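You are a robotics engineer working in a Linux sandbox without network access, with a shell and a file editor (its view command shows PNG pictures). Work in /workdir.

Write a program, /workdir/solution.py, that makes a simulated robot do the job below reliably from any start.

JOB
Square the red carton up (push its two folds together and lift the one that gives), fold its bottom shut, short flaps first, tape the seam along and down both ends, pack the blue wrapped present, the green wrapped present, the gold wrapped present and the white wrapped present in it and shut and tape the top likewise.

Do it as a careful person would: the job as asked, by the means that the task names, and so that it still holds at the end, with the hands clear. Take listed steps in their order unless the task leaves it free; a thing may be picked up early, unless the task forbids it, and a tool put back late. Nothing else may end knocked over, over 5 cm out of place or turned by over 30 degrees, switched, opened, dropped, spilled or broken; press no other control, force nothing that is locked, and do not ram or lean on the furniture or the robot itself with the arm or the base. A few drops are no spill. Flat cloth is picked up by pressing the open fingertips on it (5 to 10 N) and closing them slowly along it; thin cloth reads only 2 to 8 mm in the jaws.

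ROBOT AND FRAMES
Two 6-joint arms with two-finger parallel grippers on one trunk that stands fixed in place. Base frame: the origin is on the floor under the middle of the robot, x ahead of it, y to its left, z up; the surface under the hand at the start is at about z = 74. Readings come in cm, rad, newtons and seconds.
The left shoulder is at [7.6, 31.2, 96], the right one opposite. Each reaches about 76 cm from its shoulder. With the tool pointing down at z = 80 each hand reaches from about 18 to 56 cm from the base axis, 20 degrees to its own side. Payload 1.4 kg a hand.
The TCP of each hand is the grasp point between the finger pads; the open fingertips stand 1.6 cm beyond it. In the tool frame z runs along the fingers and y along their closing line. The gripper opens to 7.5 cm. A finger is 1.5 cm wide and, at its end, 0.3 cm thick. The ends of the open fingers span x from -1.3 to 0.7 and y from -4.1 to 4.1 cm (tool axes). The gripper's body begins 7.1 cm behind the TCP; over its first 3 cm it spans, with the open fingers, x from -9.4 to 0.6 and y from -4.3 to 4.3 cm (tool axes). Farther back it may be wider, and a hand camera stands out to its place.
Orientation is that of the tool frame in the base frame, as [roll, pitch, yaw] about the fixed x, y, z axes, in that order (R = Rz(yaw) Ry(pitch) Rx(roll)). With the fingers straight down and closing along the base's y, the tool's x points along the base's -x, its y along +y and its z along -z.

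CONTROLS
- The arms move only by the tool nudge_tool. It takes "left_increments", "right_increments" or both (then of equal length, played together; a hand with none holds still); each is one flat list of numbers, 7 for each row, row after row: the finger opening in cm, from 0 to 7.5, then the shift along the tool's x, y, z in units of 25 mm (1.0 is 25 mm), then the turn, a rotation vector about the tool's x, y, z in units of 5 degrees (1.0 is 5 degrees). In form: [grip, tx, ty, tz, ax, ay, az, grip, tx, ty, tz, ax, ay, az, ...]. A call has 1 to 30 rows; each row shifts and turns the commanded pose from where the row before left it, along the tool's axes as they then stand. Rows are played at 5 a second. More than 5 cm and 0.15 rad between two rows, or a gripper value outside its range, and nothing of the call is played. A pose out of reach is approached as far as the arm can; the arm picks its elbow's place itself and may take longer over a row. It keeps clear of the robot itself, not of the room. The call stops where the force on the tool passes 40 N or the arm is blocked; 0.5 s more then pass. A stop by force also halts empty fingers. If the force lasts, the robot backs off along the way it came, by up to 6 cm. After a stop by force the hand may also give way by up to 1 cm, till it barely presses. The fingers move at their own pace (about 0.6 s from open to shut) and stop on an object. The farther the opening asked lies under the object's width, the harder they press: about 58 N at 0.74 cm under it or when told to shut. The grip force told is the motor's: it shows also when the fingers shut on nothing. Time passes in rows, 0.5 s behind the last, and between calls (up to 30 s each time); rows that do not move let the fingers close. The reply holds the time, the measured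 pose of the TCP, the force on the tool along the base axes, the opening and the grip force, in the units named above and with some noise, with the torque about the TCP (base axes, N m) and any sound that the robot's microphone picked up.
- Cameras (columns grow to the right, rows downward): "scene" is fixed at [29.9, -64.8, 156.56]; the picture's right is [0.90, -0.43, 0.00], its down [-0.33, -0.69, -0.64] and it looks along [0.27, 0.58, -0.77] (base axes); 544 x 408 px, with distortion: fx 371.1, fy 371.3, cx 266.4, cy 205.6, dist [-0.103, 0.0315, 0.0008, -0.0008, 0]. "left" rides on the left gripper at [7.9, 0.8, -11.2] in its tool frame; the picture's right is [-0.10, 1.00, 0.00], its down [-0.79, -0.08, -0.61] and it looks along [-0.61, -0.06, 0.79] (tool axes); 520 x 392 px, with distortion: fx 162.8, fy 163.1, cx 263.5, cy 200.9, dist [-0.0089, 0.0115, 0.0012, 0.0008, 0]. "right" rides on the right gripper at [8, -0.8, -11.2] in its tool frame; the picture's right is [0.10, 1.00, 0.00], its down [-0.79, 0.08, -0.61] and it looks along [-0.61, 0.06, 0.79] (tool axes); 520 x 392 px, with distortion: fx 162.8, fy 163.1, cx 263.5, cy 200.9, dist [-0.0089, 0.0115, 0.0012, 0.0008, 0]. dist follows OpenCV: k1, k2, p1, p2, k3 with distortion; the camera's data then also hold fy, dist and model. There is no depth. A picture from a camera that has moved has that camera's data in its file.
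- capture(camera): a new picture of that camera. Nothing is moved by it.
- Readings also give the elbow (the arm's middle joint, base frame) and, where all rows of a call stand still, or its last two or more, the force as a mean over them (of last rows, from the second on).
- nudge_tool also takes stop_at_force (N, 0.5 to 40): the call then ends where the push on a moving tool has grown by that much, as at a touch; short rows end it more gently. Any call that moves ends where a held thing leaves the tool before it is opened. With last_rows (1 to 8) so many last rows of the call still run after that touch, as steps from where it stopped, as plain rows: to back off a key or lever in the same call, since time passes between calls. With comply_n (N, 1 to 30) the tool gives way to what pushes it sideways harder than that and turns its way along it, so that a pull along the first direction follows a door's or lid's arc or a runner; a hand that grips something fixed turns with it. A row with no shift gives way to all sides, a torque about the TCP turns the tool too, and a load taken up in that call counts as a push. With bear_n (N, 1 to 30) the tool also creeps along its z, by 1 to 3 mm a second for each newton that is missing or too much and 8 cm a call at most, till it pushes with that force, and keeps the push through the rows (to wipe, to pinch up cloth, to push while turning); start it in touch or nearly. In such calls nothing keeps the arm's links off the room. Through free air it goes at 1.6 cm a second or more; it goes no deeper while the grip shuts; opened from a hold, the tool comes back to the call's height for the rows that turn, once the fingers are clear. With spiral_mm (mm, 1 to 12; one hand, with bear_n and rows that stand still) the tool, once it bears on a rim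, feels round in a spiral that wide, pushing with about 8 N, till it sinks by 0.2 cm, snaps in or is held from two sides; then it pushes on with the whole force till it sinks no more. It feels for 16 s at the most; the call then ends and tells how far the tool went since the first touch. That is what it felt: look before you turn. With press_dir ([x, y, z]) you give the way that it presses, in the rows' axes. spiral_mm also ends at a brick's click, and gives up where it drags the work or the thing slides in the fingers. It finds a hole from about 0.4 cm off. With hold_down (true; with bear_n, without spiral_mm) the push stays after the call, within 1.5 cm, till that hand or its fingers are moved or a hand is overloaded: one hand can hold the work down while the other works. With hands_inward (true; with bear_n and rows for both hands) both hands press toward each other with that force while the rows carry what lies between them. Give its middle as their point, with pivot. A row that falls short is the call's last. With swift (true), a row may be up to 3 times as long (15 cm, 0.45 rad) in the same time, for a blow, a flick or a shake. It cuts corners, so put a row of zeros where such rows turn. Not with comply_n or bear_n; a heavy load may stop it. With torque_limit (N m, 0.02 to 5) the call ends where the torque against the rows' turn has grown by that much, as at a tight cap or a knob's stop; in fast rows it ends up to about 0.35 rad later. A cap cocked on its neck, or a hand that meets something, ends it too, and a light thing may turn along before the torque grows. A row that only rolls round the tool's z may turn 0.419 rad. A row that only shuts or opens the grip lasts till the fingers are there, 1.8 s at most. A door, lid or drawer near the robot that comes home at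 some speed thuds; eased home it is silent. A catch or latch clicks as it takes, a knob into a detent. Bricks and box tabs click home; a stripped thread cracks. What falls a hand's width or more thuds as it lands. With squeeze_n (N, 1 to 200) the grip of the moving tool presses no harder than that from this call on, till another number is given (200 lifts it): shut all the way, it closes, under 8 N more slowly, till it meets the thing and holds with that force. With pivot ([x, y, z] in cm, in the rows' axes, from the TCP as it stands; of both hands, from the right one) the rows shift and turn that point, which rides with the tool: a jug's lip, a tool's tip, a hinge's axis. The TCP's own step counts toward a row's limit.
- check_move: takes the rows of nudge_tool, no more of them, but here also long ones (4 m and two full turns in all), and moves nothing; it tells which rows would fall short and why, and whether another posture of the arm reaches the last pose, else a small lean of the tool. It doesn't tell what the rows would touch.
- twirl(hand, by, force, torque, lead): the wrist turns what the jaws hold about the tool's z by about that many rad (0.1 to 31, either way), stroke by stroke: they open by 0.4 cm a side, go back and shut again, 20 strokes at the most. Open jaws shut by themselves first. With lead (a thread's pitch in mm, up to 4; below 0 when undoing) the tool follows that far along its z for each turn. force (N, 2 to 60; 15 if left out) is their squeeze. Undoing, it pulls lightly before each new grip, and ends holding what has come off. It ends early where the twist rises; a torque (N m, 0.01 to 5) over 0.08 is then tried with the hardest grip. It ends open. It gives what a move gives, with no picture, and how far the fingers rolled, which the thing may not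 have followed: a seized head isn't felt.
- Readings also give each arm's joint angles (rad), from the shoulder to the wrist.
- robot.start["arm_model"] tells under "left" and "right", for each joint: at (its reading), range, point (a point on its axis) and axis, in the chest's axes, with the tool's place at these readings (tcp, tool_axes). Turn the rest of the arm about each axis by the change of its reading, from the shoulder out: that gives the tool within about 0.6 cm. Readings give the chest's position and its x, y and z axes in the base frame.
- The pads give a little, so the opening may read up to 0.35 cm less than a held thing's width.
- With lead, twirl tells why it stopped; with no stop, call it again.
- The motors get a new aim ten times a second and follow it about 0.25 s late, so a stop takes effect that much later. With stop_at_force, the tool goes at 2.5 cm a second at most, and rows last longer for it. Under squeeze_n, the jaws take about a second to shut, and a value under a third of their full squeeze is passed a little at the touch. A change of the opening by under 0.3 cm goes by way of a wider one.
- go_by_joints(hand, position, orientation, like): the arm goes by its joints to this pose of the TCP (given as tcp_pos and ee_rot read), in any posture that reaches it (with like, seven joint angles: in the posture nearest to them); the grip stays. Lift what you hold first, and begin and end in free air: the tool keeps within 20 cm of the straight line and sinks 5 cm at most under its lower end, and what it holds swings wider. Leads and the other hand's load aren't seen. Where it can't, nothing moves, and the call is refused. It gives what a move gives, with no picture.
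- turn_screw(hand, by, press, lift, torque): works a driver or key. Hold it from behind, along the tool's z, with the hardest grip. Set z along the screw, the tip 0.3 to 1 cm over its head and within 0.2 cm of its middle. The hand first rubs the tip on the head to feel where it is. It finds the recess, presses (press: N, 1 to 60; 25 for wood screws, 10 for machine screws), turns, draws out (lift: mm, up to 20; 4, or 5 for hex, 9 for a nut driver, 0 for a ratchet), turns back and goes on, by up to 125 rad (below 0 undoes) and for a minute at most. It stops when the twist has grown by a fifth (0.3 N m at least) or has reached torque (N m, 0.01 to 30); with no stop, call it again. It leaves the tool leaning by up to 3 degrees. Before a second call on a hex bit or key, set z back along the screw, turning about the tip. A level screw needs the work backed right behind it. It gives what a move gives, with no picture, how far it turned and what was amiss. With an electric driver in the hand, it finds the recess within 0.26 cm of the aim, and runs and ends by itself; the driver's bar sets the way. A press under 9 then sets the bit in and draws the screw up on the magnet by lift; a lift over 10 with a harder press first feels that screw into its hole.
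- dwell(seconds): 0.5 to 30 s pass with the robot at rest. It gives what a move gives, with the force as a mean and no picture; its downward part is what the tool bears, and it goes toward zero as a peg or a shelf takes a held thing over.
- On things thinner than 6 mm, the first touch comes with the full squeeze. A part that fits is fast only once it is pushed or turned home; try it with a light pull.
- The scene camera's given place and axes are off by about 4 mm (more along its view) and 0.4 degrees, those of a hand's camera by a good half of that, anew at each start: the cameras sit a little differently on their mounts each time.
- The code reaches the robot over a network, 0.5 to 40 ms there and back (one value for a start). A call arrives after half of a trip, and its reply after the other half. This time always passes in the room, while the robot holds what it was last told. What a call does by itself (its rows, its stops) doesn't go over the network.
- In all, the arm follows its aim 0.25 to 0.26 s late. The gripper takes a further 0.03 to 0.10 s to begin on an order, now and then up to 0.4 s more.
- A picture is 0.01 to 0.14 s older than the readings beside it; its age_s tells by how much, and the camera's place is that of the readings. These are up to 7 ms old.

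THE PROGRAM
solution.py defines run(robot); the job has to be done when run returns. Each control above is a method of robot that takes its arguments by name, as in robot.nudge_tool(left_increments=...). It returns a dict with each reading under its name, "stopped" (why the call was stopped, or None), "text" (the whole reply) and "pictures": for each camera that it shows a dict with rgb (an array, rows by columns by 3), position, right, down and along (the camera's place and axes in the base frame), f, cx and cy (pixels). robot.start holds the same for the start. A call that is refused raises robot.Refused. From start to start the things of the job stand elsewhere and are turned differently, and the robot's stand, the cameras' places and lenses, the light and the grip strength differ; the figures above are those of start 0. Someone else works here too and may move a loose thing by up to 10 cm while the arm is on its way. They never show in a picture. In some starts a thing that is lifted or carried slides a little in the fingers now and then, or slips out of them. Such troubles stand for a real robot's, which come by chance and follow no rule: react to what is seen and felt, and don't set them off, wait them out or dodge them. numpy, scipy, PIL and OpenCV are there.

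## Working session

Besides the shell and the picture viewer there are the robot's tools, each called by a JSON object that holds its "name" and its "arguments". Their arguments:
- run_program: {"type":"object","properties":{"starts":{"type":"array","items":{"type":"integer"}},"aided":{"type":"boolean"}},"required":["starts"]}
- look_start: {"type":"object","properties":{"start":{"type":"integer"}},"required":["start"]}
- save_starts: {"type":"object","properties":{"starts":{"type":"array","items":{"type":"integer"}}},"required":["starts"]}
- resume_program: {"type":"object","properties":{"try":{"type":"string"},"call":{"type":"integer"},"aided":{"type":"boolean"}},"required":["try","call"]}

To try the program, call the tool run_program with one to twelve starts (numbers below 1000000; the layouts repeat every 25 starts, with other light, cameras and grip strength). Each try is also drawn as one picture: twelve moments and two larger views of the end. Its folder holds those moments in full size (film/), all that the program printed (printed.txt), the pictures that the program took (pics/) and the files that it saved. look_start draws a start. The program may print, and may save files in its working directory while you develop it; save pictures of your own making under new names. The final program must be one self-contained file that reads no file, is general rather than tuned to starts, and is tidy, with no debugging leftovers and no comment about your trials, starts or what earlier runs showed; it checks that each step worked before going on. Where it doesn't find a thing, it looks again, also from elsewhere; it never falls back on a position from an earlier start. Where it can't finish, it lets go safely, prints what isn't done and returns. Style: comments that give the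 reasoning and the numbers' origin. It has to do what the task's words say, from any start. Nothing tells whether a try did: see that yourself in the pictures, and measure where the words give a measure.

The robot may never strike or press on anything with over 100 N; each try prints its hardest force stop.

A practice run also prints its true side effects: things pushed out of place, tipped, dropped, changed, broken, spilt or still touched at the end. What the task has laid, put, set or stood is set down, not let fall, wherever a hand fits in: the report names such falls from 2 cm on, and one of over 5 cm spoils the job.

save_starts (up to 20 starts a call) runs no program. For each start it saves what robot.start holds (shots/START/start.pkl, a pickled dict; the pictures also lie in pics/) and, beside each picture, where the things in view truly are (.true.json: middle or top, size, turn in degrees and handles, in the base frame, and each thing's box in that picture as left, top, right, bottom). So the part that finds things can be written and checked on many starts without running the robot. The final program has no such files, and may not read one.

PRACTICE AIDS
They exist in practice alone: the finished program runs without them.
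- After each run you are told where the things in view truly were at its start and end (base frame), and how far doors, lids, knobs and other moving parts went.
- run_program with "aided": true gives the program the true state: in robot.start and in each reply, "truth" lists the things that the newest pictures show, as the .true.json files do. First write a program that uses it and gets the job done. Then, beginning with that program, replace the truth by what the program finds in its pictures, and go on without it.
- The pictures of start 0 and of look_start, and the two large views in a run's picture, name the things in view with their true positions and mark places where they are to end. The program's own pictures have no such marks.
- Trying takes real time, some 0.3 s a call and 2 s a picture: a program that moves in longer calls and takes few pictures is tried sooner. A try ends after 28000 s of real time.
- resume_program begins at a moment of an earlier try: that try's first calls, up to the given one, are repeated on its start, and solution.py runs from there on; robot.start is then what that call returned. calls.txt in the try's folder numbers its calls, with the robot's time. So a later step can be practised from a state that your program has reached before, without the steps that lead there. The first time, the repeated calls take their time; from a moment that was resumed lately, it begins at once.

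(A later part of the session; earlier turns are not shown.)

```bash
cd /workdir; cat src/a_geom.py src/b_arm.py
```

```text
import itertools
from collections import namedtuple

import cv2
import numpy as np
from scipy.linalg import block_diag
from scipy.ndimage import generate_binary_structure, map_coordinates, minimum_filter
from scipy.spatial import cKDTree
from scipy.spatial.transform import Rotation

# Lengths are in cm, forces in N, angles in degrees unless they are joint angles.
X, Y, Z = np.eye(3)
O = np.zeros(3)


class Trouble(Exception):
    """A step did not work."""


# ---------------------------------------------------------------- geometry
# The helpers take arrays of angles too, so that many poses are judged at once.

def col(v):
    return np.asarray(v, float)[..., None]


def norm(v):
    return np.linalg.norm(v, axis=-1)


def unit(v):
    return np.asarray(v, float) / col(norm(v))


def cos(a):
    return np.cos(np.radians(a))


def sin(a):
    return np.sin(np.radians(a))


def az(a):
    """Level unit vector at this azimuth."""
    return X * col(cos(a)) + Y * col(sin(a))


def azimuth(v):
    return np.degrees(np.arctan2(v[..., 1], v[..., 0]))


def wrap(a, period=360):
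    return (a + period / 2) % period - period / 2


def mix(a, b, t):
    return a + (b - a) * np.clip(t, 0, 1)


def rot(axis, angle):
    v = np.asarray(axis) * col(np.radians(angle))
    return Rotation.from_rotvec(v.reshape(-1, 3)).as_matrix().reshape(v.shape + (3,))


def rotvec(R):
    return Rotation.from_matrix(R).as_rotvec(degrees=True)


def frame(z, x):
    """Tool axes with the fingers along z and the flat side turned towards x."""
    z, x = np.broadcast_arrays(unit(z), x)
    x = unit(x - z * col((x * z).sum(-1)))
    return np.stack([x, np.cross(z, x), z], -1)


def aim(heading, dip, roll=0):
    """Tool axes: fingers towards heading and dipping, flat side and camera below."""
    f, c, s = az(heading), col(cos(dip)), col(sin(dip))
    z, x = f * c - Z * s, -f * s - Z * c
    return frame(z, x * col(cos(roll)) + np.cross(z, x) * col(sin(roll)))


def grid(*axes):
    return np.array(list(itertools.product(*axes)), float)


class Box:
    def __init__(self, centre, axes, size):
        self.centre, self.axes, self.half = np.array(centre, float), axes, np.array(size, float) / 2

    def distance(self, points):
        """Negative inside."""
        d = abs((points - self.centre) @ self.axes) - self.half
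        return norm(np.maximum(d, 0)) + np.minimum(d.max(-1), 0)

    def corners(self):
        return self.centre + grid(*[(-1, 1)] * 3) * self.half @ self.axes.T


# ---------------------------------------------------------------- the arms
# Link lengths and joint ranges are those of the robot's arm model.
BASE_X, BASE_Y, BASE_Z, SHOULDER, UPPER, FORE, CRANK, WRIST = 6, 30, 96, 2, 26.4, 24.5, 6, 7.4
TCP = np.array([4.4, 0, 16.63])          # from the wrist's centre, in tool axes
RANGE = np.array([[-2.58, 3.02], [-1.54, 2.06], [.03, 3.05], [-1.536, 1.536], [.035, 3.107], [-2.06, 2.06]])
STIFFNESS = np.array([80, 80, 80, 10, 10, 10]) * 100.0   # N cm/rad, from the give under load
FRICTION = np.array([60, 60, 60, 7, 7, 7.0])             # N cm
TIP = np.array([0, 0, 1.6])
CAMERA = np.array([8, 0, -11.2])
OPEN = 7.5
# The robot's own plate, mast and arm bases, with the 1 cm that its controller keeps from them.
STAND = [Box(centre, np.eye(3), size) for centre, size in (
    ([4, 0, 83], [26, 92, 8]), ([-5, 0, 125], [7, 7, 80]), ([6, 30, 93], [10, 10, 14]), ([6, -30, 93], [10, 10, 14]))]

# Where the tool's working point shall be, the tool's axes, the opening, and the force to exert there.
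Aim = namedtuple('Aim', 'x R grip force', defaults=(None, None, None, O))


def inverse(side, p, R, zero=0):
    """Joint angles for a TCP pose, counted from zero, and how far (rad) they are from their limits."""
    x, z = R[..., 0], R[..., 2]
    w = p - R @ TCP - [BASE_X, side * BASE_Y, BASE_Z]
    psi = azimuth(w)
    out, left = az(psi), az(psi + 90)
    yaw = np.arcsin(np.clip((z * left).sum(-1), -1, 1))
    dip = np.arctan2(-z[..., 2], (z * out).sum(-1))
    under = -col(np.sin(dip)) * out - col(np.cos(dip)) * Z
    roll = np.arctan2((np.cross(under, x) * z).sum(-1), (under * x).sum(-1))
    a, h = (w * out).sum(-1) - SHOULDER - WRIST * np.cos(dip), w[..., 2] + WRIST * np.sin(dip)
    span, fore = np.hypot(a, h), np.hypot(FORE, CRANK)
    bend = np.arccos(np.clip((span ** 2 - UPPER ** 2 - fore ** 2) / (2 * UPPER * fore), -1, 1))
    lean = np.arctan2(a, h) - np.arctan2(fore * np.sin(bend), UPPER + fore * np.cos(bend))
    elbow = bend + np.arctan2(CRANK, FORE)
    q = np.stack([-side * np.radians(psi), lean, elbow, dip - lean - elbow + np.pi / 2,
                  np.pi / 2 + side * yaw, -side * roll], -1) - zero
    margin = np.minimum(q - RANGE[:, 0], RANGE[:, 1] - q).min(-1)
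    return q, np.minimum(margin, (UPPER + fore - span) / 10)


def forward(side, q):
    """TCP, tool axes, and a point on each joint's axis with that axis."""
    q = np.degrees(np.moveaxis(q, -1, 0))
    out, left = az(-side * q[0]), az(90 - side * q[0])

    def leaning(a):
        return out * col(sin(a)) + Z * col(cos(a))

    base = 0 * out + [BASE_X, side * BASE_Y, BASE_Z]
    shoulder = base + SHOULDER * out
    elbow = shoulder + UPPER * leaning(q[1])
    pitch = elbow + FORE * leaning(q[1] + q[2]) + CRANK * leaning(q[1] + q[2] - 90)
    ahead, over = leaning(q[1:4].sum(0)), leaning(q[1:4].sum(0) - 90)
    wrist = pitch + WRIST * ahead
    z = ahead * col(sin(q[4])) - side * left * col(cos(q[4]))
    R = frame(z, -over * col(cos(q[5])) + side * np.cross(z, over) * col(sin(q[5])))
    return (wrist + R @ TCP, R, np.stack([base, shoulder, elbow, pitch, wrist, wrist], -2),
            np.stack([0 * z - side * Z, left, left, left, side * over, -side * z], -2))


def hand_balls(gap):
    """The gripper as balls (x, y, z, radius) in tool axes."""
    h = gap / 2
    finger = [(.1, h + .15, 1.1, .55), (-.3, h + .4, -.6, 1), (-.6, h + 1, -3.6, 1.3), (-3.2, h + 1, -3.6, 1.3),
              (-6.5, h + 1.1, -6, 1.4), (-1, 2.7, -8.4, 1.8), (-7.8, 2.7, -8.4, 1.8)]
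    body = [(-4.4, 0, -10, 3.6), (-4.4, 0, -13.5, 3.6), (-4.4, 0, -17, 4), (3.5, 0, -12, 1.2), (8.6, 0, -11.8, 2)]
    return np.array([(x, s * y, z, r) for x, y, z, r in finger for s in (1, -1)] + body)


class Arm:
    def __init__(self, bot, name, side):
        self.bot, self.name, self.side = bot, name, side
        self.at = TIP                     # the working point, in tool axes
        self.carry()
        self.grip = min(OPEN, self.gap())
        self.zero, self.offset = np.zeros(6), O      # how far the joints and the arm's base are off their readings
        self.rest()

    def gap(self):
        return self.bot.state[self.name + '_finger_gap']

    def reading(self):
        state = self.bot.state
        return (np.array(state[self.name + '_tcp_pos'], float),
                Rotation.from_euler('xyz', state[self.name + '_ee_rot']).as_matrix())

    def bearing(self, p):
        return azimuth(p - [BASE_X, self.side * BASE_Y, 0])

    def angles(self, p, R):
        """What the joints read at a true pose, and their margin."""
        return inverse(self.side, p - self.offset, R, self.zero)

    def true(self, q):
        p, R = forward(self.side, q + self.zero)[:2]
        return p + self.offset, R

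    def pose(self):
        return self.true(inverse(self.side, *self.reading())[0])

    def correct(self, zero, offset):
        """Takes on the errors that pictures have shown. The hand stays where it is."""
        q = self.angles(self.p, self.R)[0]
        self.zero, self.offset = zero, offset
        self.p, self.R = self.true(q)

    def rest(self):
        """At the start and after a stop the command is the measured pose."""
        self.command, self.force = self.reading(), O
        self.p, self.R = self.pose()

    def point(self):
        p, R = self.pose()
        return p + R @ self.at

    def aimed(self):
        return self.p + self.R @ self.at

    def joints(self):
        return inverse(self.side, self.p, self.R)[0]

    def levers(self, q, at):
        p, R, points, axes = forward(self.side, q)
        return np.cross(axes, (p + R @ at)[..., None, :] - points)

    def weight_torque(self, q):
        return self.levers(q, self.load[1]) @ Z * self.load[0]

    def pushing(self):
        """The force that the working point exerts, from how far the soft joints lag (good to 1 N)."""
        q = inverse(self.side, *self.reading())[0]
        torque = (inverse(self.side, *self.command)[0] - q) * STIFFNESS - self.weight_torque(q)
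        return np.linalg.lstsq(self.levers(q, self.at) / col(FRICTION), torque / FRICTION, rcond=None)[0]

    def balls(self, q, gap):
        """Centres and radii of balls that cover the arm, the hand and what it holds."""
        p, R, points, axes = forward(self.side, q)
        hand = np.vstack([hand_balls(gap), self.held])
        shoulder, elbow, pitch, wrist = (points[..., i, :] for i in (1, 2, 3, 4))
        over = self.side * axes[..., 4, :]
        crank = 4.5 * unit(np.cross(pitch - elbow, axes[..., 2, :]))
        links = [(wrist + 5.8 * over, 4), (pitch, 4.6), (elbow, 5.5), (mix(shoulder, elbow, .6), 4.5)]
        links += [(mix(elbow + crank, pitch, t), 4) for t in (.1, .33, .55, .78)]
        centres = np.concatenate([p[..., None, :] + hand[:, :3] @ np.swapaxes(R, -1, -2),
                                  np.stack([c for c, _ in links], -2)], -2)
        return centres, np.r_[hand[:, 3], [r for _, r in links]]

    def row(self, p, R, grip, force):
        """One row. The joints are springs, so the command leads the aim by what force and load bend them."""
        q, margin = self.angles(p, R)
        x = p + R @ self.at
        for _ in range(20):
            if q[3] > RANGE[3, 1]:        # high up the wrist cannot point as steeply, so the hand leans
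                R = rot(az(self.bearing(p) + 90), -1.5) @ R
                p = x - R @ self.at
                q, margin = self.angles(p, R)
        if margin < -.15:
            raise Trouble('the %s hand cannot reach %s' % (self.name, p.round()))
        lead = (self.levers(q, self.at) @ force + self.weight_torque(q)) / STIFFNESS
        p1, R1 = forward(self.side, np.clip(q + lead, RANGE[:, 0] + .01, RANGE[:, 1] - .01))[:2]
        p0, R0 = self.command
        shift, turn = R0.T @ (p1 - p0), rotvec(R0.T @ R1)
        allowed = 1 / max(1, norm(shift) / 4.9, norm(turn) / 8.5)
        shift, turn = shift * allowed, turn * allowed
        self.command = p0 + R0 @ shift, R0 @ rot(turn, 1)
        self.p, self.R, self.grip, self.force = p, R, grip, force
        return [float(v) for v in (grip, *shift / 2.5, *turn / 5)]

    def move(self, x=None, R=None, grip=None, force=O, step=3., **options):
        return self.bot.move({self: [Aim(x, R, grip, force)]}, step, **options)

    def carry(self, balls=(), load=(0, O)):
        """Notes what the hand holds, in tool axes: balls that cover it, and its weight with the place of that."""
        self.held, self.load = np.reshape(balls, (-1, 4)), load

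    def shift(self, by, **options):
        return self.move(self.aimed() + by, **options)


class Bot:
    """Both arms, and the things that they have to keep clear of."""

    def __init__(self, robot):
        self.robot, self.state = robot, robot.start
        self.left, self.right = Arm(self, 'left', 1), Arm(self, 'right', -1)
        self.table = 74.
        self.things, self.heard = {}, ''
        self.random = np.random.default_rng(0)

    def other(self, arm):
        return self.right if arm is self.left else self.left

    def play(self, steps, **options):
        """Plays (TCP, axes, opening, force) steps. Tells whether they ran to their end."""
        for k in range(0, len(next(iter(steps.values()))), 30):
            rows = {arm.name + '_increments': [v for step in own[k:k + 30] for v in arm.row(*step)]
                    for arm, own in steps.items()}
            self.state = self.robot.nudge_tool(**rows, **options)
            self.heard += ''.join(line for line in self.state['text'].splitlines() if line.startswith('heard'))
            if self.state['stopped'] or 'out of reach' in self.state['text']:
                self.left.rest()
                self.right.rest()
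                return False
        return True

    def wait(self, seconds):
        self.state = {**self.state, **self.robot.dwell(seconds=seconds)}

    def move(self, aims, step=3., **options):
        """Straight lines through the aims, with the hands in time; step is the way per row."""
        steps = {arm: [(arm.p, arm.R, arm.grip, arm.force)] for arm in aims}
        for leg in zip(*aims.values()):
            ends, count = [], 1
            for arm, goal in zip(aims, leg):
                p0, R0, grip0, force0 = steps[arm][-1]
                x0 = p0 + R0 @ arm.at
                x, R, grip, force = (old if new is None else new
                                     for old, new in zip((x0, R0, grip0, force0), Aim(*goal)))
                turn = rotvec(R0.T @ R)
                count = max(count, norm(x - x0) / step, norm(x - R @ arm.at - p0) / step,
                            norm(turn) / min(7, 3.5 * step), norm(force - force0) / (2.5 * step))
                ends.append((arm, x0, x, R0, turn, grip, force0, force))
            for t in np.linspace(0, 1, int(np.ceil(count)) + 1)[1:]:
                for arm, x0, x, R0, turn, grip, force0, force in ends:
                    R = R0 @ rot(turn, t)
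                    steps[arm].append((mix(x0, x, t) - R @ arm.at, R, grip, mix(force0, force, t)))
        return self.play({arm: own[1:] for arm, own in steps.items()}, **options)

    def boxes(self, ignore=()):
        return [box for name, boxes in self.things.items() if name not in ignore for box in boxes]

    def clearance(self, arm, q, gap, ignore=()):
        """The least distance of the arm from the table, the things and the other arm."""
        centres, radii = arm.balls(q, gap)
        free = centres[..., 2] - self.table
        for box in self.boxes(ignore) + STAND:
            free = np.minimum(free, box.distance(centres))
        if 'arm' not in ignore:
            other = self.other(arm)
            for centre, radius in zip(*other.balls(other.joints(), other.grip)):
                free = np.minimum(free, norm(centres - centre) - radius - .7)     # the controller's own margin
        return (free - radii).min(-1)

    def apart(self, left_poses, right_poses, gap):
        """The least distance between the arms as they go through these poses together."""
        (a, ra), (b, rb) = (arm.balls(np.array([inverse(arm.side, x - R @ arm.at, R)[0] for x, R in poses]), gap)
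                            for arm, poses in ((self.left, left_poses), (self.right, right_poses)))
        return (norm(a[:, :, None] - b[:, None]) - col(ra) - rb).min()

    def route(self, arm, goal, gap):
        """Joint angles of a free way, straight or else by one or two other postures, and the room that it keeps."""
        start = arm.joints()
        ends = self.clearance(arm, np.array([start, goal]), gap)
        t = np.linspace(0, 1, 17)[:, None]

        def slack(a, b, room):
            # Close to its ends the way may be as tight as they are.
            q = a[..., None, :] + (b - a)[..., None, :] * t
            wanted = np.minimum(ends[0] - .3 + 2 * room * norm(q - start), ends[1] - .3 + 2 * room * norm(q - goal))
            return (self.clearance(arm, q, gap) - np.minimum(room, wanted)).min(-1)

        if slack(start, goal, 3) >= 0:
            return [start, goal], 3
        # First tried are the hand drawn back or lifted from either end, then postures at random.
        p, R = forward(arm.side, np.array([start, goal]))[:2]
        off = grid((0, 5, 10), (0, 5, 10, 16), (0, 8))[:, None]
        p = p + off[..., 1:2] * Z - off[..., :1] * R[..., 2] + off[..., 2:] * arm.side * Y
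        drawn = inverse(arm.side, p, np.broadcast_to(R, p.shape + (3,)))[0].reshape(-1, 6)
        # 3 cm cover the lag of an arm at full speed.
        for count, spread, room in ((0, 0, 3), (300, .25, 3), (0, 0, 1.3), (400, .3, 1.3), (600, .6, 1.3), (600, .4, .5)):
            via = np.vstack([drawn, mix(start, goal, self.random.random((count, 1))) + self.random.normal(0, spread, (count, 6))])
            via = via[((via > RANGE[:, 0] + [0, 0, .7, .1, .1, .1]) & (via < RANGE[:, 1] - [0, 0, .3, .1, .1, .1])).all(1)]
            via = via[(norm(inverse(arm.side, *forward(arm.side, via)[:2])[0] - via) < .01) & (self.clearance(arm, via, gap) > room)]
            first, last = via[slack(start, via, room) >= 0], via[slack(via, goal, room) >= 0]
            pairs = [(a, b) for a in first for b in last]
            pairs.sort(key=lambda ab: norm(ab[0] - start) + 1.2 * norm(ab[1] - ab[0]) + norm(goal - ab[1]))
            for a, b in pairs[:60]:
                if slack(a, b, room) >= 0:
                    return [start, a, b, goal], room
        raise Trouble('no free way for the %s hand' % arm.name)

    def travel(self, arm, x, R, grip=None):
        """Takes the working point to x through free air."""
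        grip = arm.grip if grip is None else grip
        goal = inverse(arm.side, x - R @ arm.at, R)[0]
        if arm.angles(x - R @ arm.at, R)[1] < -.08:
            raise Trouble('the %s hand cannot reach %s' % (arm.name, np.round(x)))
        for _ in range(2):
            way, room = self.route(arm, goal, max(grip, arm.gap()))
            steps = []
            for a, b in zip(way, way[1:]):
                p, R = forward(arm.side, mix(a, b, col(np.linspace(0, 1, 11))))[:2]
                count = 10 * max(norm(np.diff(p, axis=0)).max() / (.8 + room), abs(b - a)[3:].sum() / 1.6,
                                 norm(rotvec(R[1:] @ np.swapaxes(R[:-1], 1, 2))).max() / 7.3)
                steps += [(*forward(arm.side, mix(a, b, t))[:2], grip, O)
                          for t in np.linspace(0, 1, int(count) + 2)[1:]]
            if self.play({arm: steps}):
                return
        raise Trouble('the %s hand was stopped on its way' % arm.name)

    def rate(self, arm, poses, gap, ignore=(), room=2.):
        """Rates many ways at once: 1 where all poses keep 0.25 rad from the joints' limits and this room, 0 at none."""
        score = 1.
        for x, R, _, force in (Aim(*pose) for pose in poses):
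            p, R = np.broadcast_arrays(col(x - R @ arm.at), R)
            score = np.minimum(score, arm.angles(p[..., 0], R)[1] / .25)
            alive = score > -.5
            q = inverse(arm.side, p[alive, :, 0], R[alive])[0]
            # An arm counts as blocked once a joint gives way by 10.5 degrees.
            give = np.degrees(abs(arm.levers(q, arm.at) @ force) / STIFFNESS).max(-1)
            score[alive] = np.minimum(score[alive], np.minimum(self.clearance(arm, q, gap, ignore) / room, (10.5 - give) / 2))
        return score

    def choose(self, arm, options, poses, gap, ignore=(), cost=0, room=2.):
        """The best of the options. poses(*option) lists points and axes; it is first called with all at once."""
        score = self.rate(arm, poses(*options.T), gap, ignore, room)
        best = np.argmax(score - cost)
        if score[best] < -.3:
            raise Trouble('no room or reach for the %s hand' % arm.name)
        return options[best]
```

```bash
cd /workdir; cat src/c_see.py
```

```text
# ---------------------------------------------------------------- seeing

# Tints against the table (see View), and how far from each a pixel still counts for it.
COLOURS = dict(table=(0, 0, -.03, .2), red=(.85, .2, 0, .55), blue=(-.25, .85, -.15, .6), green=(-.7, .1, -.1, .5),
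               gold=(-.05, -.28, .06, .27), white=(-.17, .3, .1, .25), steel=(-.6, .8, -.1, .45), orange=(.22, -.4, -.05, .32))


class View:
    """A picture without its lens distortion, and the camera that took it."""

    def __init__(self, picture, pivot=None):
        self.arm = None
        self.focal = np.array([picture['f'], picture.get('fy', picture['f'])])
        self.middle = np.array([picture['cx'], picture['cy']])
        K = np.array([[self.focal[0], 0, self.middle[0]], [0, self.focal[1], self.middle[1]], [0, 0, 1]])
        dist = np.array(picture.get('dist', np.zeros(5)), float)
        rgb = np.ascontiguousarray(picture['rgb'])
        self.rgb = cv2.undistort(rgb, K, dist).astype(np.float32)
        self.open = cv2.undistort(np.full(rgb.shape[:2], 255, np.uint8), K, dist) == 255
        self.place = np.array(picture['position'], float)
        self.axes = np.column_stack([picture[k] for k in ('right', 'down', 'along')])
        # The camera is off its reading by a shift and a turn about the pivot, and these depend on the robot's errors.
        self.pivot = self.place if pivot is None else pivot
        self.error, self.depends = np.zeros(6), None
        # Colours as log ratios to green, which shade does not change.
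        logs = np.log(cv2.GaussianBlur(self.rgb, (0, 0), .7) + 2)
        self.red, self.blue, self.light = logs[..., 0] - logs[..., 1], logs[..., 2] - logs[..., 1], np.exp(logs.max(-1))
        # The bright wood of the table is the reference against colour cast and exposure.
        colour = np.stack([self.red, self.blue, .3 * logs.max(-1)], -1)
        wood = colour[self.open & (abs(self.red - .25) < .15) & (abs(self.blue + .45) < .15) & (self.light > 100)]
        self.tint = colour - (np.median(wood, 0) if len(wood) > 2000 else [.25, -.45, 1.52])

    def camera(self, error=None):
        error = self.error if error is None else error
        turn = rot(error[3:], 1)
        return self.pivot + error[:3] + turn @ (self.place - self.pivot), turn @ self.axes

    def project(self, points, error=None):
        place, axes = self.camera(error)
        local = (points - place) @ axes
        return self.middle + self.focal * local[..., :2] / np.maximum(local[..., 2:], 1e-3)

    def rays(self, pixels):
        flat = (pixels - self.middle) / self.focal
        return np.concatenate([flat, np.ones_like(flat[..., :1])], -1) @ self.camera()[1].T

    def on_level(self, pixels, z):
        place, rays = self.camera()[0], self.rays(pixels)
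        return place + rays * (z - place[2]) / np.minimum(rays[..., 2:], -1e-3)

    def read(self, image, pixels):
        """The image at these pixels; zero outside."""
        u, v = np.moveaxis(np.clip(pixels + 1.5, 0, np.array(image.shape[1::-1]) + 1).astype(int), -1, 0)
        return np.pad(image, [(1, 1)] * 2 + [(0, 0)] * (image.ndim - 2))[v, u]

    def cover(self, centres, radii):
        """Leaves out what these balls may hide."""
        place = self.camera()[0]
        small = np.moveaxis(np.mgrid[:self.open.shape[0]:4, :self.open.shape[1]:4][::-1], 0, -1) + 1.5
        way = norm(centres - place)
        hidden = (unit(self.rays(small)) @ (centres - place).T > np.sqrt(np.maximum(way ** 2 - radii ** 2, 0))).any(-1)
        self.open &= ~np.kron(hidden, np.ones((4, 4), bool))[:self.open.shape[0], :self.open.shape[1]]

    def hide(self, points, by=2):
        """Leaves out the convex hull of these points."""
        place, axes = self.camera()
        if ((points - place) @ axes[:, 2]).min() > .5:
            hull = cv2.convexHull(self.project(points).round().astype(np.int32))
            self.open &= ~grow(cv2.fillConvexPoly(np.zeros(self.open.shape, np.uint8), hull, 1), by)

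    def likeness(self, name):
        """From 1 at this colour down to -1 well away from it; 0 where the view is not open."""
        *colour, radius = COLOURS[name]
        return np.clip(2 - 2 * norm(self.tint - colour) / radius, -1, 1) * self.open

    def carton_mask(self):
        """Red, without ribbons and the small pictures on the leaflet."""
        _, labels, stats, _ = cv2.connectedComponentsWithStats(grow(shrink(self.red > .8, 1), 1).astype(np.uint8))
        areas = np.r_[0, stats[1:, cv2.CC_STAT_AREA]]
        return (areas > .12 * areas.max())[labels]

    def border(self, mask):
        """Points on the border of a mask, set onto the steepest change of colour, with their outward normals."""
        v, u = np.nonzero(mask & ~shrink(mask, 1) & shrink(self.open, 3))
        soft = cv2.GaussianBlur(mask.astype(np.float32), (0, 0), 1.8)
        normals = -unit(np.stack([np.gradient(soft, axis=a)[v, u] for a in (1, 0)], -1) + 1e-9)
        steps = np.arange(-2, 4.1, .5)
        line = np.stack([u, v], -1)[:, None] + normals[:, None] * col(steps)
        colours = np.stack([map_coordinates(self.rgb[..., c], line.T[::-1], order=1, mode='nearest').T for c in range(3)], -1)
        change = norm(np.diff(colours, axis=1)) ** 3 + 1e-9
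        return line[:, 0] + normals * col(change @ (steps[:-1] + 2.25) / change.sum(1)), normals


def shrink(mask, by):
    return cv2.erode(mask.astype(np.uint8), np.ones((2 * by + 1,) * 2), borderValue=0) > 0


def grow(mask, by):
    return cv2.dilate(mask.astype(np.uint8), np.ones((2 * by + 1,) * 2)) > 0


def hits(solid, origin, rays):
    """Which rays meet a solid: boxes given as centres, axes and half sizes."""
    centres, axes, half = solid
    start, way = np.einsum('bi,bij->bj', origin - centres, axes), np.einsum('ni,bij->nbj', rays, axes) + 1e-12
    near, far = (-start - np.sign(way) * half) / way, (-start + np.sign(way) * half) / way
    return (np.maximum(near.max(-1), 0) < far.min(-1)).any(-1)


def edge_marks(solid, spacing):
    """Marks along the boxes' edges: which box, where in it (-1 to 1), and along which of its axes."""
    marks = []
    for box, half in enumerate(solid[2]):
        for axis in np.nonzero(half > .5)[0]:
            count = int(2 * half[axis] / spacing) + 1
            marks += [(box, *np.roll([(2 * k + 1) / count - 1, a, b], axis), axis)
                      for k in range(count) for a in (-1, 1) for b in (-1, 1)]
    marks = np.array(marks)
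    return marks[:, 0].astype(int), marks[:, 1:4], marks[:, 4].astype(int)


def marked(solid, box, where):
    return solid[0][box] + np.einsum('nij,nj->ni', solid[1][box], where * solid[2][box])


def outline(view, solid, marks):
    """The marks that lie on the solid's outline in open parts of the picture, with their outward normals."""
    box, where, axis = marks
    points, place = marked(solid, box, where), view.camera()[0]
    pixels = view.project(points)
    seen = np.nonzero(view.read(view.open, pixels))[0]
    along = view.project(points + .05 * solid[1][box, :, axis])[seen] - pixels[seen]
    normals = unit(along[:, ::-1] * [1, -1] + 1e-12)
    sides = [hits(solid, place, view.rays(pixels[seen] + s * normals)) for s in (-.4, .4)]
    edge = sides[0] != sides[1]
    seen, normals = seen[edge], (normals * col(2. * sides[0] - 1))[edge]
    # Narrow slits between the boards do not show.
    wide = ~hits(solid, place, view.rays(pixels[seen] + 4 * normals))
    return seen[wide], normals[wide]


def fit(shape, guess, doubt, views, borders, errors, spacing=1.2, reach=14):
    """Fits the outline of shape(numbers), and the cameras' errors, to borders in the pictures.

    errors: what is known of the latter, as mean and covariance.
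    Returns the numbers, the share of the outline that has found a border, and the errors anew.
    """
    guess, doubt = np.array(guess, float), np.array(doubt, float)
    free = np.nonzero(doubt)[0]
    numbers, marks = guess.copy(), edge_marks(shape(guess), spacing)
    trust = block_diag(np.diag(1 / doubt[free]), np.linalg.inv(np.linalg.cholesky(errors[1])))
    before = np.r_[guess[free], errors[0]]
    now = before.copy()
    # A border that runs across the outline counts as 40 pixels away.
    trees = [cKDTree(np.c_[points, 28 * normals]) for points, normals in borders]
    for scale in np.r_[np.geomspace(reach, 1.5, 9), 1.5, 1.5]:
        solid = shape(numbers)
        varied = [shape(numbers + .02 * np.eye(len(guess))[k]) for k in free]
        rows, misses, found, shown = [trust], [trust @ (before - now)], 0, 0
        for k, (view, (points, _), tree) in enumerate(zip(views, borders, trees)):
            view.error = now[len(free) + 6 * k:][:6]
            on, normals = outline(view, solid, marks)
            shown += len(on)
            if len(on) == 0 or len(points) == 0:
                continue
            box, where = marks[0][on], marks[1][on]
            spots = marked(solid, box, where)
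            pixels = view.project(spots)
            gap = points[tree.query(np.c_[pixels, 28 * normals])[1]] - pixels
            moved = np.tile(pixels, (len(now), 1, 1))
            for j, other in enumerate(varied):
                moved[j] = view.project(marked(other, box, where))
            for j in range(6):
                moved[len(free) + 6 * k + j] = view.project(spots, view.error + .02 * np.eye(6)[j])
            # The cut edges are not red, so from close by the border may be a board's thickness off.
            coarse = np.maximum(BOARD * view.focal[0] / norm(spots - view.place) / 2.5, 1)
            # Neighbouring marks err alike, so each is trusted less than it is sharp.
            weight = 1 / (1 + (norm(gap) / (1.5 * np.maximum(scale, 1.5 * coarse))) ** 2) / (2 * scale ** .5 * coarse)
            rows.append(((moved - pixels) * normals).sum(-1).T / .02 * col(weight))
            misses.append((gap * normals).sum(-1) * weight)
            found += (norm(gap) < 2.5 * coarse).sum()
        rows = np.vstack(rows)
        covariance = np.linalg.inv(rows.T @ rows)
        now = now + covariance @ rows.T @ np.concatenate(misses)
        numbers[free] = now[:len(free)]
    # A guess that puts the outline out of sight gets no credit for it.
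    return numbers, found / (shown + 10), (now[len(free):], covariance[len(free):, len(free):])


def patch(middle, first, second, colour, spacing=.7):
    """Marks (place, normal, colour, area) on a rectangle with these half sides; it faces first x second."""
    counts = [int(2 * norm(side) / spacing) + 1 for side in (first, second)]
    spots = grid(*[(2 * np.arange(n) + 1) / n - 1 for n in counts]) @ [first, second] + middle
    facing = np.cross(first, second)
    return [(*spot, *unit(facing), list(COLOURS).index(colour), 4 * norm(facing) / len(spots)) for spot in spots]


def locate(views, marks, poses, table):
    """The pose (x, y, yaw) on the table, near one of those given, at which coloured marks suit the pictures best."""
    marks = np.random.default_rng(0).permutation(np.array(marks))
    used, colour = np.unique(marks[:, 6].astype(int), return_inverse=True)
    sharp = [np.stack([view.likeness(list(COLOURS)[k]) for k in used], -1).astype(np.float32) for view in views]
    soft = [cv2.GaussianBlur(likeness, (0, 0), 1.2).reshape(likeness.shape) for likeness in sharp]

    def scores(poses, maps, some=slice(None)):
        turns, total = np.swapaxes(rot(Z, poses[:, 2]), 1, 2), 0
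        points = marks[some, :3] @ turns + np.c_[poses[:, :2], np.full(len(poses), table)][:, None]
        for view, likeness in zip(views, maps):
            # A mark counts by the area that it shows to the camera.
            shown = np.maximum(((marks[some, 3:6] @ turns) * unit(view.camera()[0] - points)).sum(-1), 0) * marks[some, 7]
            found = np.take_along_axis(view.read(likeness, view.project(points)), colour[some][None, :, None], -1)
            kinds = np.eye(len(used))[colour[some]]
            sums, areas = (shown * found[..., 0]) @ kinds, shown @ kinds + 1e-9
            # One colour alone is not enough: much in the room is plain white.
            total += sums.sum(-1) / areas.sum(-1) + .5 * np.minimum((sums / areas).min(-1) + .3, 0)
        return total / len(views)

    poses = poses[np.argsort(-scores(poses, soft, slice(48)))[:600]]
    for step, keep in ((.5, 12), (.3, 6), (.15, 3), (.08, 1)):
        best = poses[np.argsort(-scores(poses, soft))[:keep]]
        poses = (best[:, None] + step * grid(*[(-1, 0, 1)] * 2, (-10, -5, 0, 5, 10))).reshape(-1, 3)
    final = scores(poses, sharp)
    return poses[final.argmax()], final.max()


def table_edge(views, inner, outwards):
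    """How far the table goes on from a row of points on it: to the first change of tint all along the row, or out of sight."""
    ways, change, seen = np.arange(0, 30, .25), 0, 0
    for view in views:
        pixels = view.project(inner + col(ways)[:, None] * outwards)
        tints, known = view.read(view.tint, pixels), view.read(view.open, pixels)
        known = known[4:] & known[:-4]
        # The grain changes the tint by about 0.05, the edge by over 0.15 even against a wooden floor.
        change += (np.minimum(norm(tints[4:] - tints[:-4]) / .15, 1) * known).sum(1)
        seen += known.sum(1)
    share = change / (seen + 8)
    first = np.argmax(share > .68)
    return ways[2 + first + share[first:first + 5].argmax()] if share.max() > .68 else ways[np.argmin(seen > 8)]


# ---------------------------------------------------------------- the things
# Size, wrapping and ribbon, in the order in which the job names them.
PRESENTS = dict(blue=((11.5, 5.2, 3.8), 'gold'), green=((8.5, 5.5, 4), 'red'),
                gold=((7, 5, 3.4), 'blue'), white=((7.5, 5.4, 4), 'red'))
RIBBON = .9
LEAFLET = np.array([19.3, 42, 26.5])     # it stands like a tent, with its ridge over the middle
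# The gun from the middle of its handle: x towards the roller, y towards the roll, z across.
ROLL, ROLLER, GUN_HALF = np.array([12.4, 2.45, 0]), np.array([23.4, -3.3, 0]), 2.9
HANDLE, HUB = np.array([6, 1.05, 1.0]), 3.65


def present_marks(name):
    size, ribbon = PRESENTS[name]
    a, b, c = np.diag(size) / 2
    marks = []
    # The ribbon crosses on the top and runs down the middle of each side. It is thin, so it counts double.
    for middle, u, v in ((2 * c, a, b), (c + a, b, c), (c - a, -b, c), (c + b, -a, c), (c - b, a, c)):
        du, dv = unit(u) * RIBBON / 2, unit(v) * RIBBON / 2 * (v is b)
        marks += 2 * (patch(middle, du, v, ribbon, 1) + (patch(middle, u, dv, ribbon, 1) if v is b else []))
        for i, j in grid((-1, 1), (-1, 1)):
            marks += patch(middle + i * (u + du) / 2 + j * (v + dv) / 2, (u - du) / 2, (v - dv) / 2, name, .9)
    return marks


def gun_marks():
    top = 2 * GUN_HALF * Z
    return (patch(Z * (GUN_HALF + HANDLE[2]) + X, X * HANDLE[0], Y * HANDLE[1], 'steel', 1) * 2
            + patch(ROLL + top, 2.6 * X, 2.6 * Y, 'steel', 1)
            + [m for a in range(0, 360, 20) for m in patch(ROLL + top + 4.6 * az(a), .6 * X, .6 * Y, 'orange', 2)])


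def leaflet_marks():
    """The white margin along its lower edge, the reddest pictures above that, and table before and beside it."""
    up, half = unit(LEAFLET * [.5, 0, 1]), LEAFLET[1] / 2 * Y
    return (patch(1.2 * up, up, half, 'white', 1) + patch(-.9 * X, .8 * X, half, 'table', 1)
            + [m for y in (-5.3, -15.8) for m in patch(7.3 * up + y * Y, 2.2 * up, 2.8 * Y, 'red', 1) * 2]
            + [m for s in (1, -1) for m in patch(s * (half + 1.5 * Y) + .5 * X, .5 * X, 1.5 * Y, 'table', 1) * 4])


# ---------------------------------------------------------------- the carton
# Inner half length and width, half heights of the long and the short walls, flap and board, as on the carton.
LONG, SHORT, WALLS, FLAP, BOARD = 11., 8., (5.05, 4.7), 8., .35
STANDING, ON_LONG_WALL, ON_SHORT_WALL = np.eye(3), rot(X, 90), rot(Y, 90)


def carton_solid(numbers, stance, table):
    """The twelve boards. numbers: x, y, yaw, the angle between the walls, four upper and four lower flaps.

    The walls and flaps go round from the long one at -y by way of the short one at +x.
    """
    corners = col([-1, 1, 1, -1]) * LONG * X + col([-1, -1, 1, 1]) * SHORT * az(numbers[3])
    along = unit(np.roll(corners, -1, 0) - corners)
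    out, length, height = np.cross(along, Z), np.tile([LONG, SHORT], 2), np.tile(WALLS, 2)
    middle = corners + along * col(length) + out * BOARD / 2
    centres, ups = [middle], [np.tile(Z, (4, 1))]
    for end, angles in ((Z, numbers[4:8]), (-Z, numbers[8:12])):
        ups.append(end * col(cos(angles)) - out * col(sin(angles)))
        centres.append(middle + end * col(height) + ups[-1] * FLAP / 2)
    ups, along = np.vstack(ups), np.tile(along, (3, 1))
    turn = rot(Z, numbers[2]) @ stance
    centres, axes = np.vstack(centres) @ turn.T, turn @ np.stack([along, np.cross(ups, along), ups], -1)
    half = np.c_[np.r_[length, length - .25, length - .25], [BOARD / 2] * 12, np.r_[height, [FLAP / 2] * 8]]
    lowest = (centres[:, 2] - (abs(axes[:, 2]) * half).sum(-1)).min()
    return centres + [numbers[0], numbers[1], table - lowest], axes, half


class Carton:
    def __init__(self, numbers, stance, table):
        self.numbers, self.stance, self.table = np.array(numbers, float), stance, table
        self.solid = carton_solid(self.numbers, stance, table)
        self.centre, self.yaw, self.rack = self.solid[0][:4].mean(0), self.numbers[2], self.numbers[3]
        self.upper, self.axes = self.numbers[4:8], rot(Z, self.yaw) @ stance
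        self.rim = self.centre + WALLS[0] * Z

    def changed(self, pose=None, rack=None, upper=None, lower=None, stance=None):
        numbers = self.numbers.copy()
        for where, new in ((slice(0, 3), pose), (3, rack), (slice(4, 8), upper), (slice(8, 12), lower)):
            if new is not None:
                numbers[where] = new
        return Carton(numbers, self.stance if stance is None else stance, self.table)

    def at(self, along=0, across=0, above=0):
        """A point from the middle of the standing carton's rim: along the seam, to its left, and upwards."""
        return self.rim + az(self.yaw) * col(along) + az(self.yaw + 90) * col(across) + Z * col(above)

    def boards(self):
        return [Box(centre, axes, 2 * half) for centre, axes, half in zip(*self.solid)]

    def bounds(self):
        corners = (np.vstack([board.corners() for board in self.boards()]) - self.centre) @ self.axes
        return Box(self.centre + self.axes @ (corners.min(0) + corners.max(0)) / 2, self.axes, np.ptp(corners, axis=0))
```

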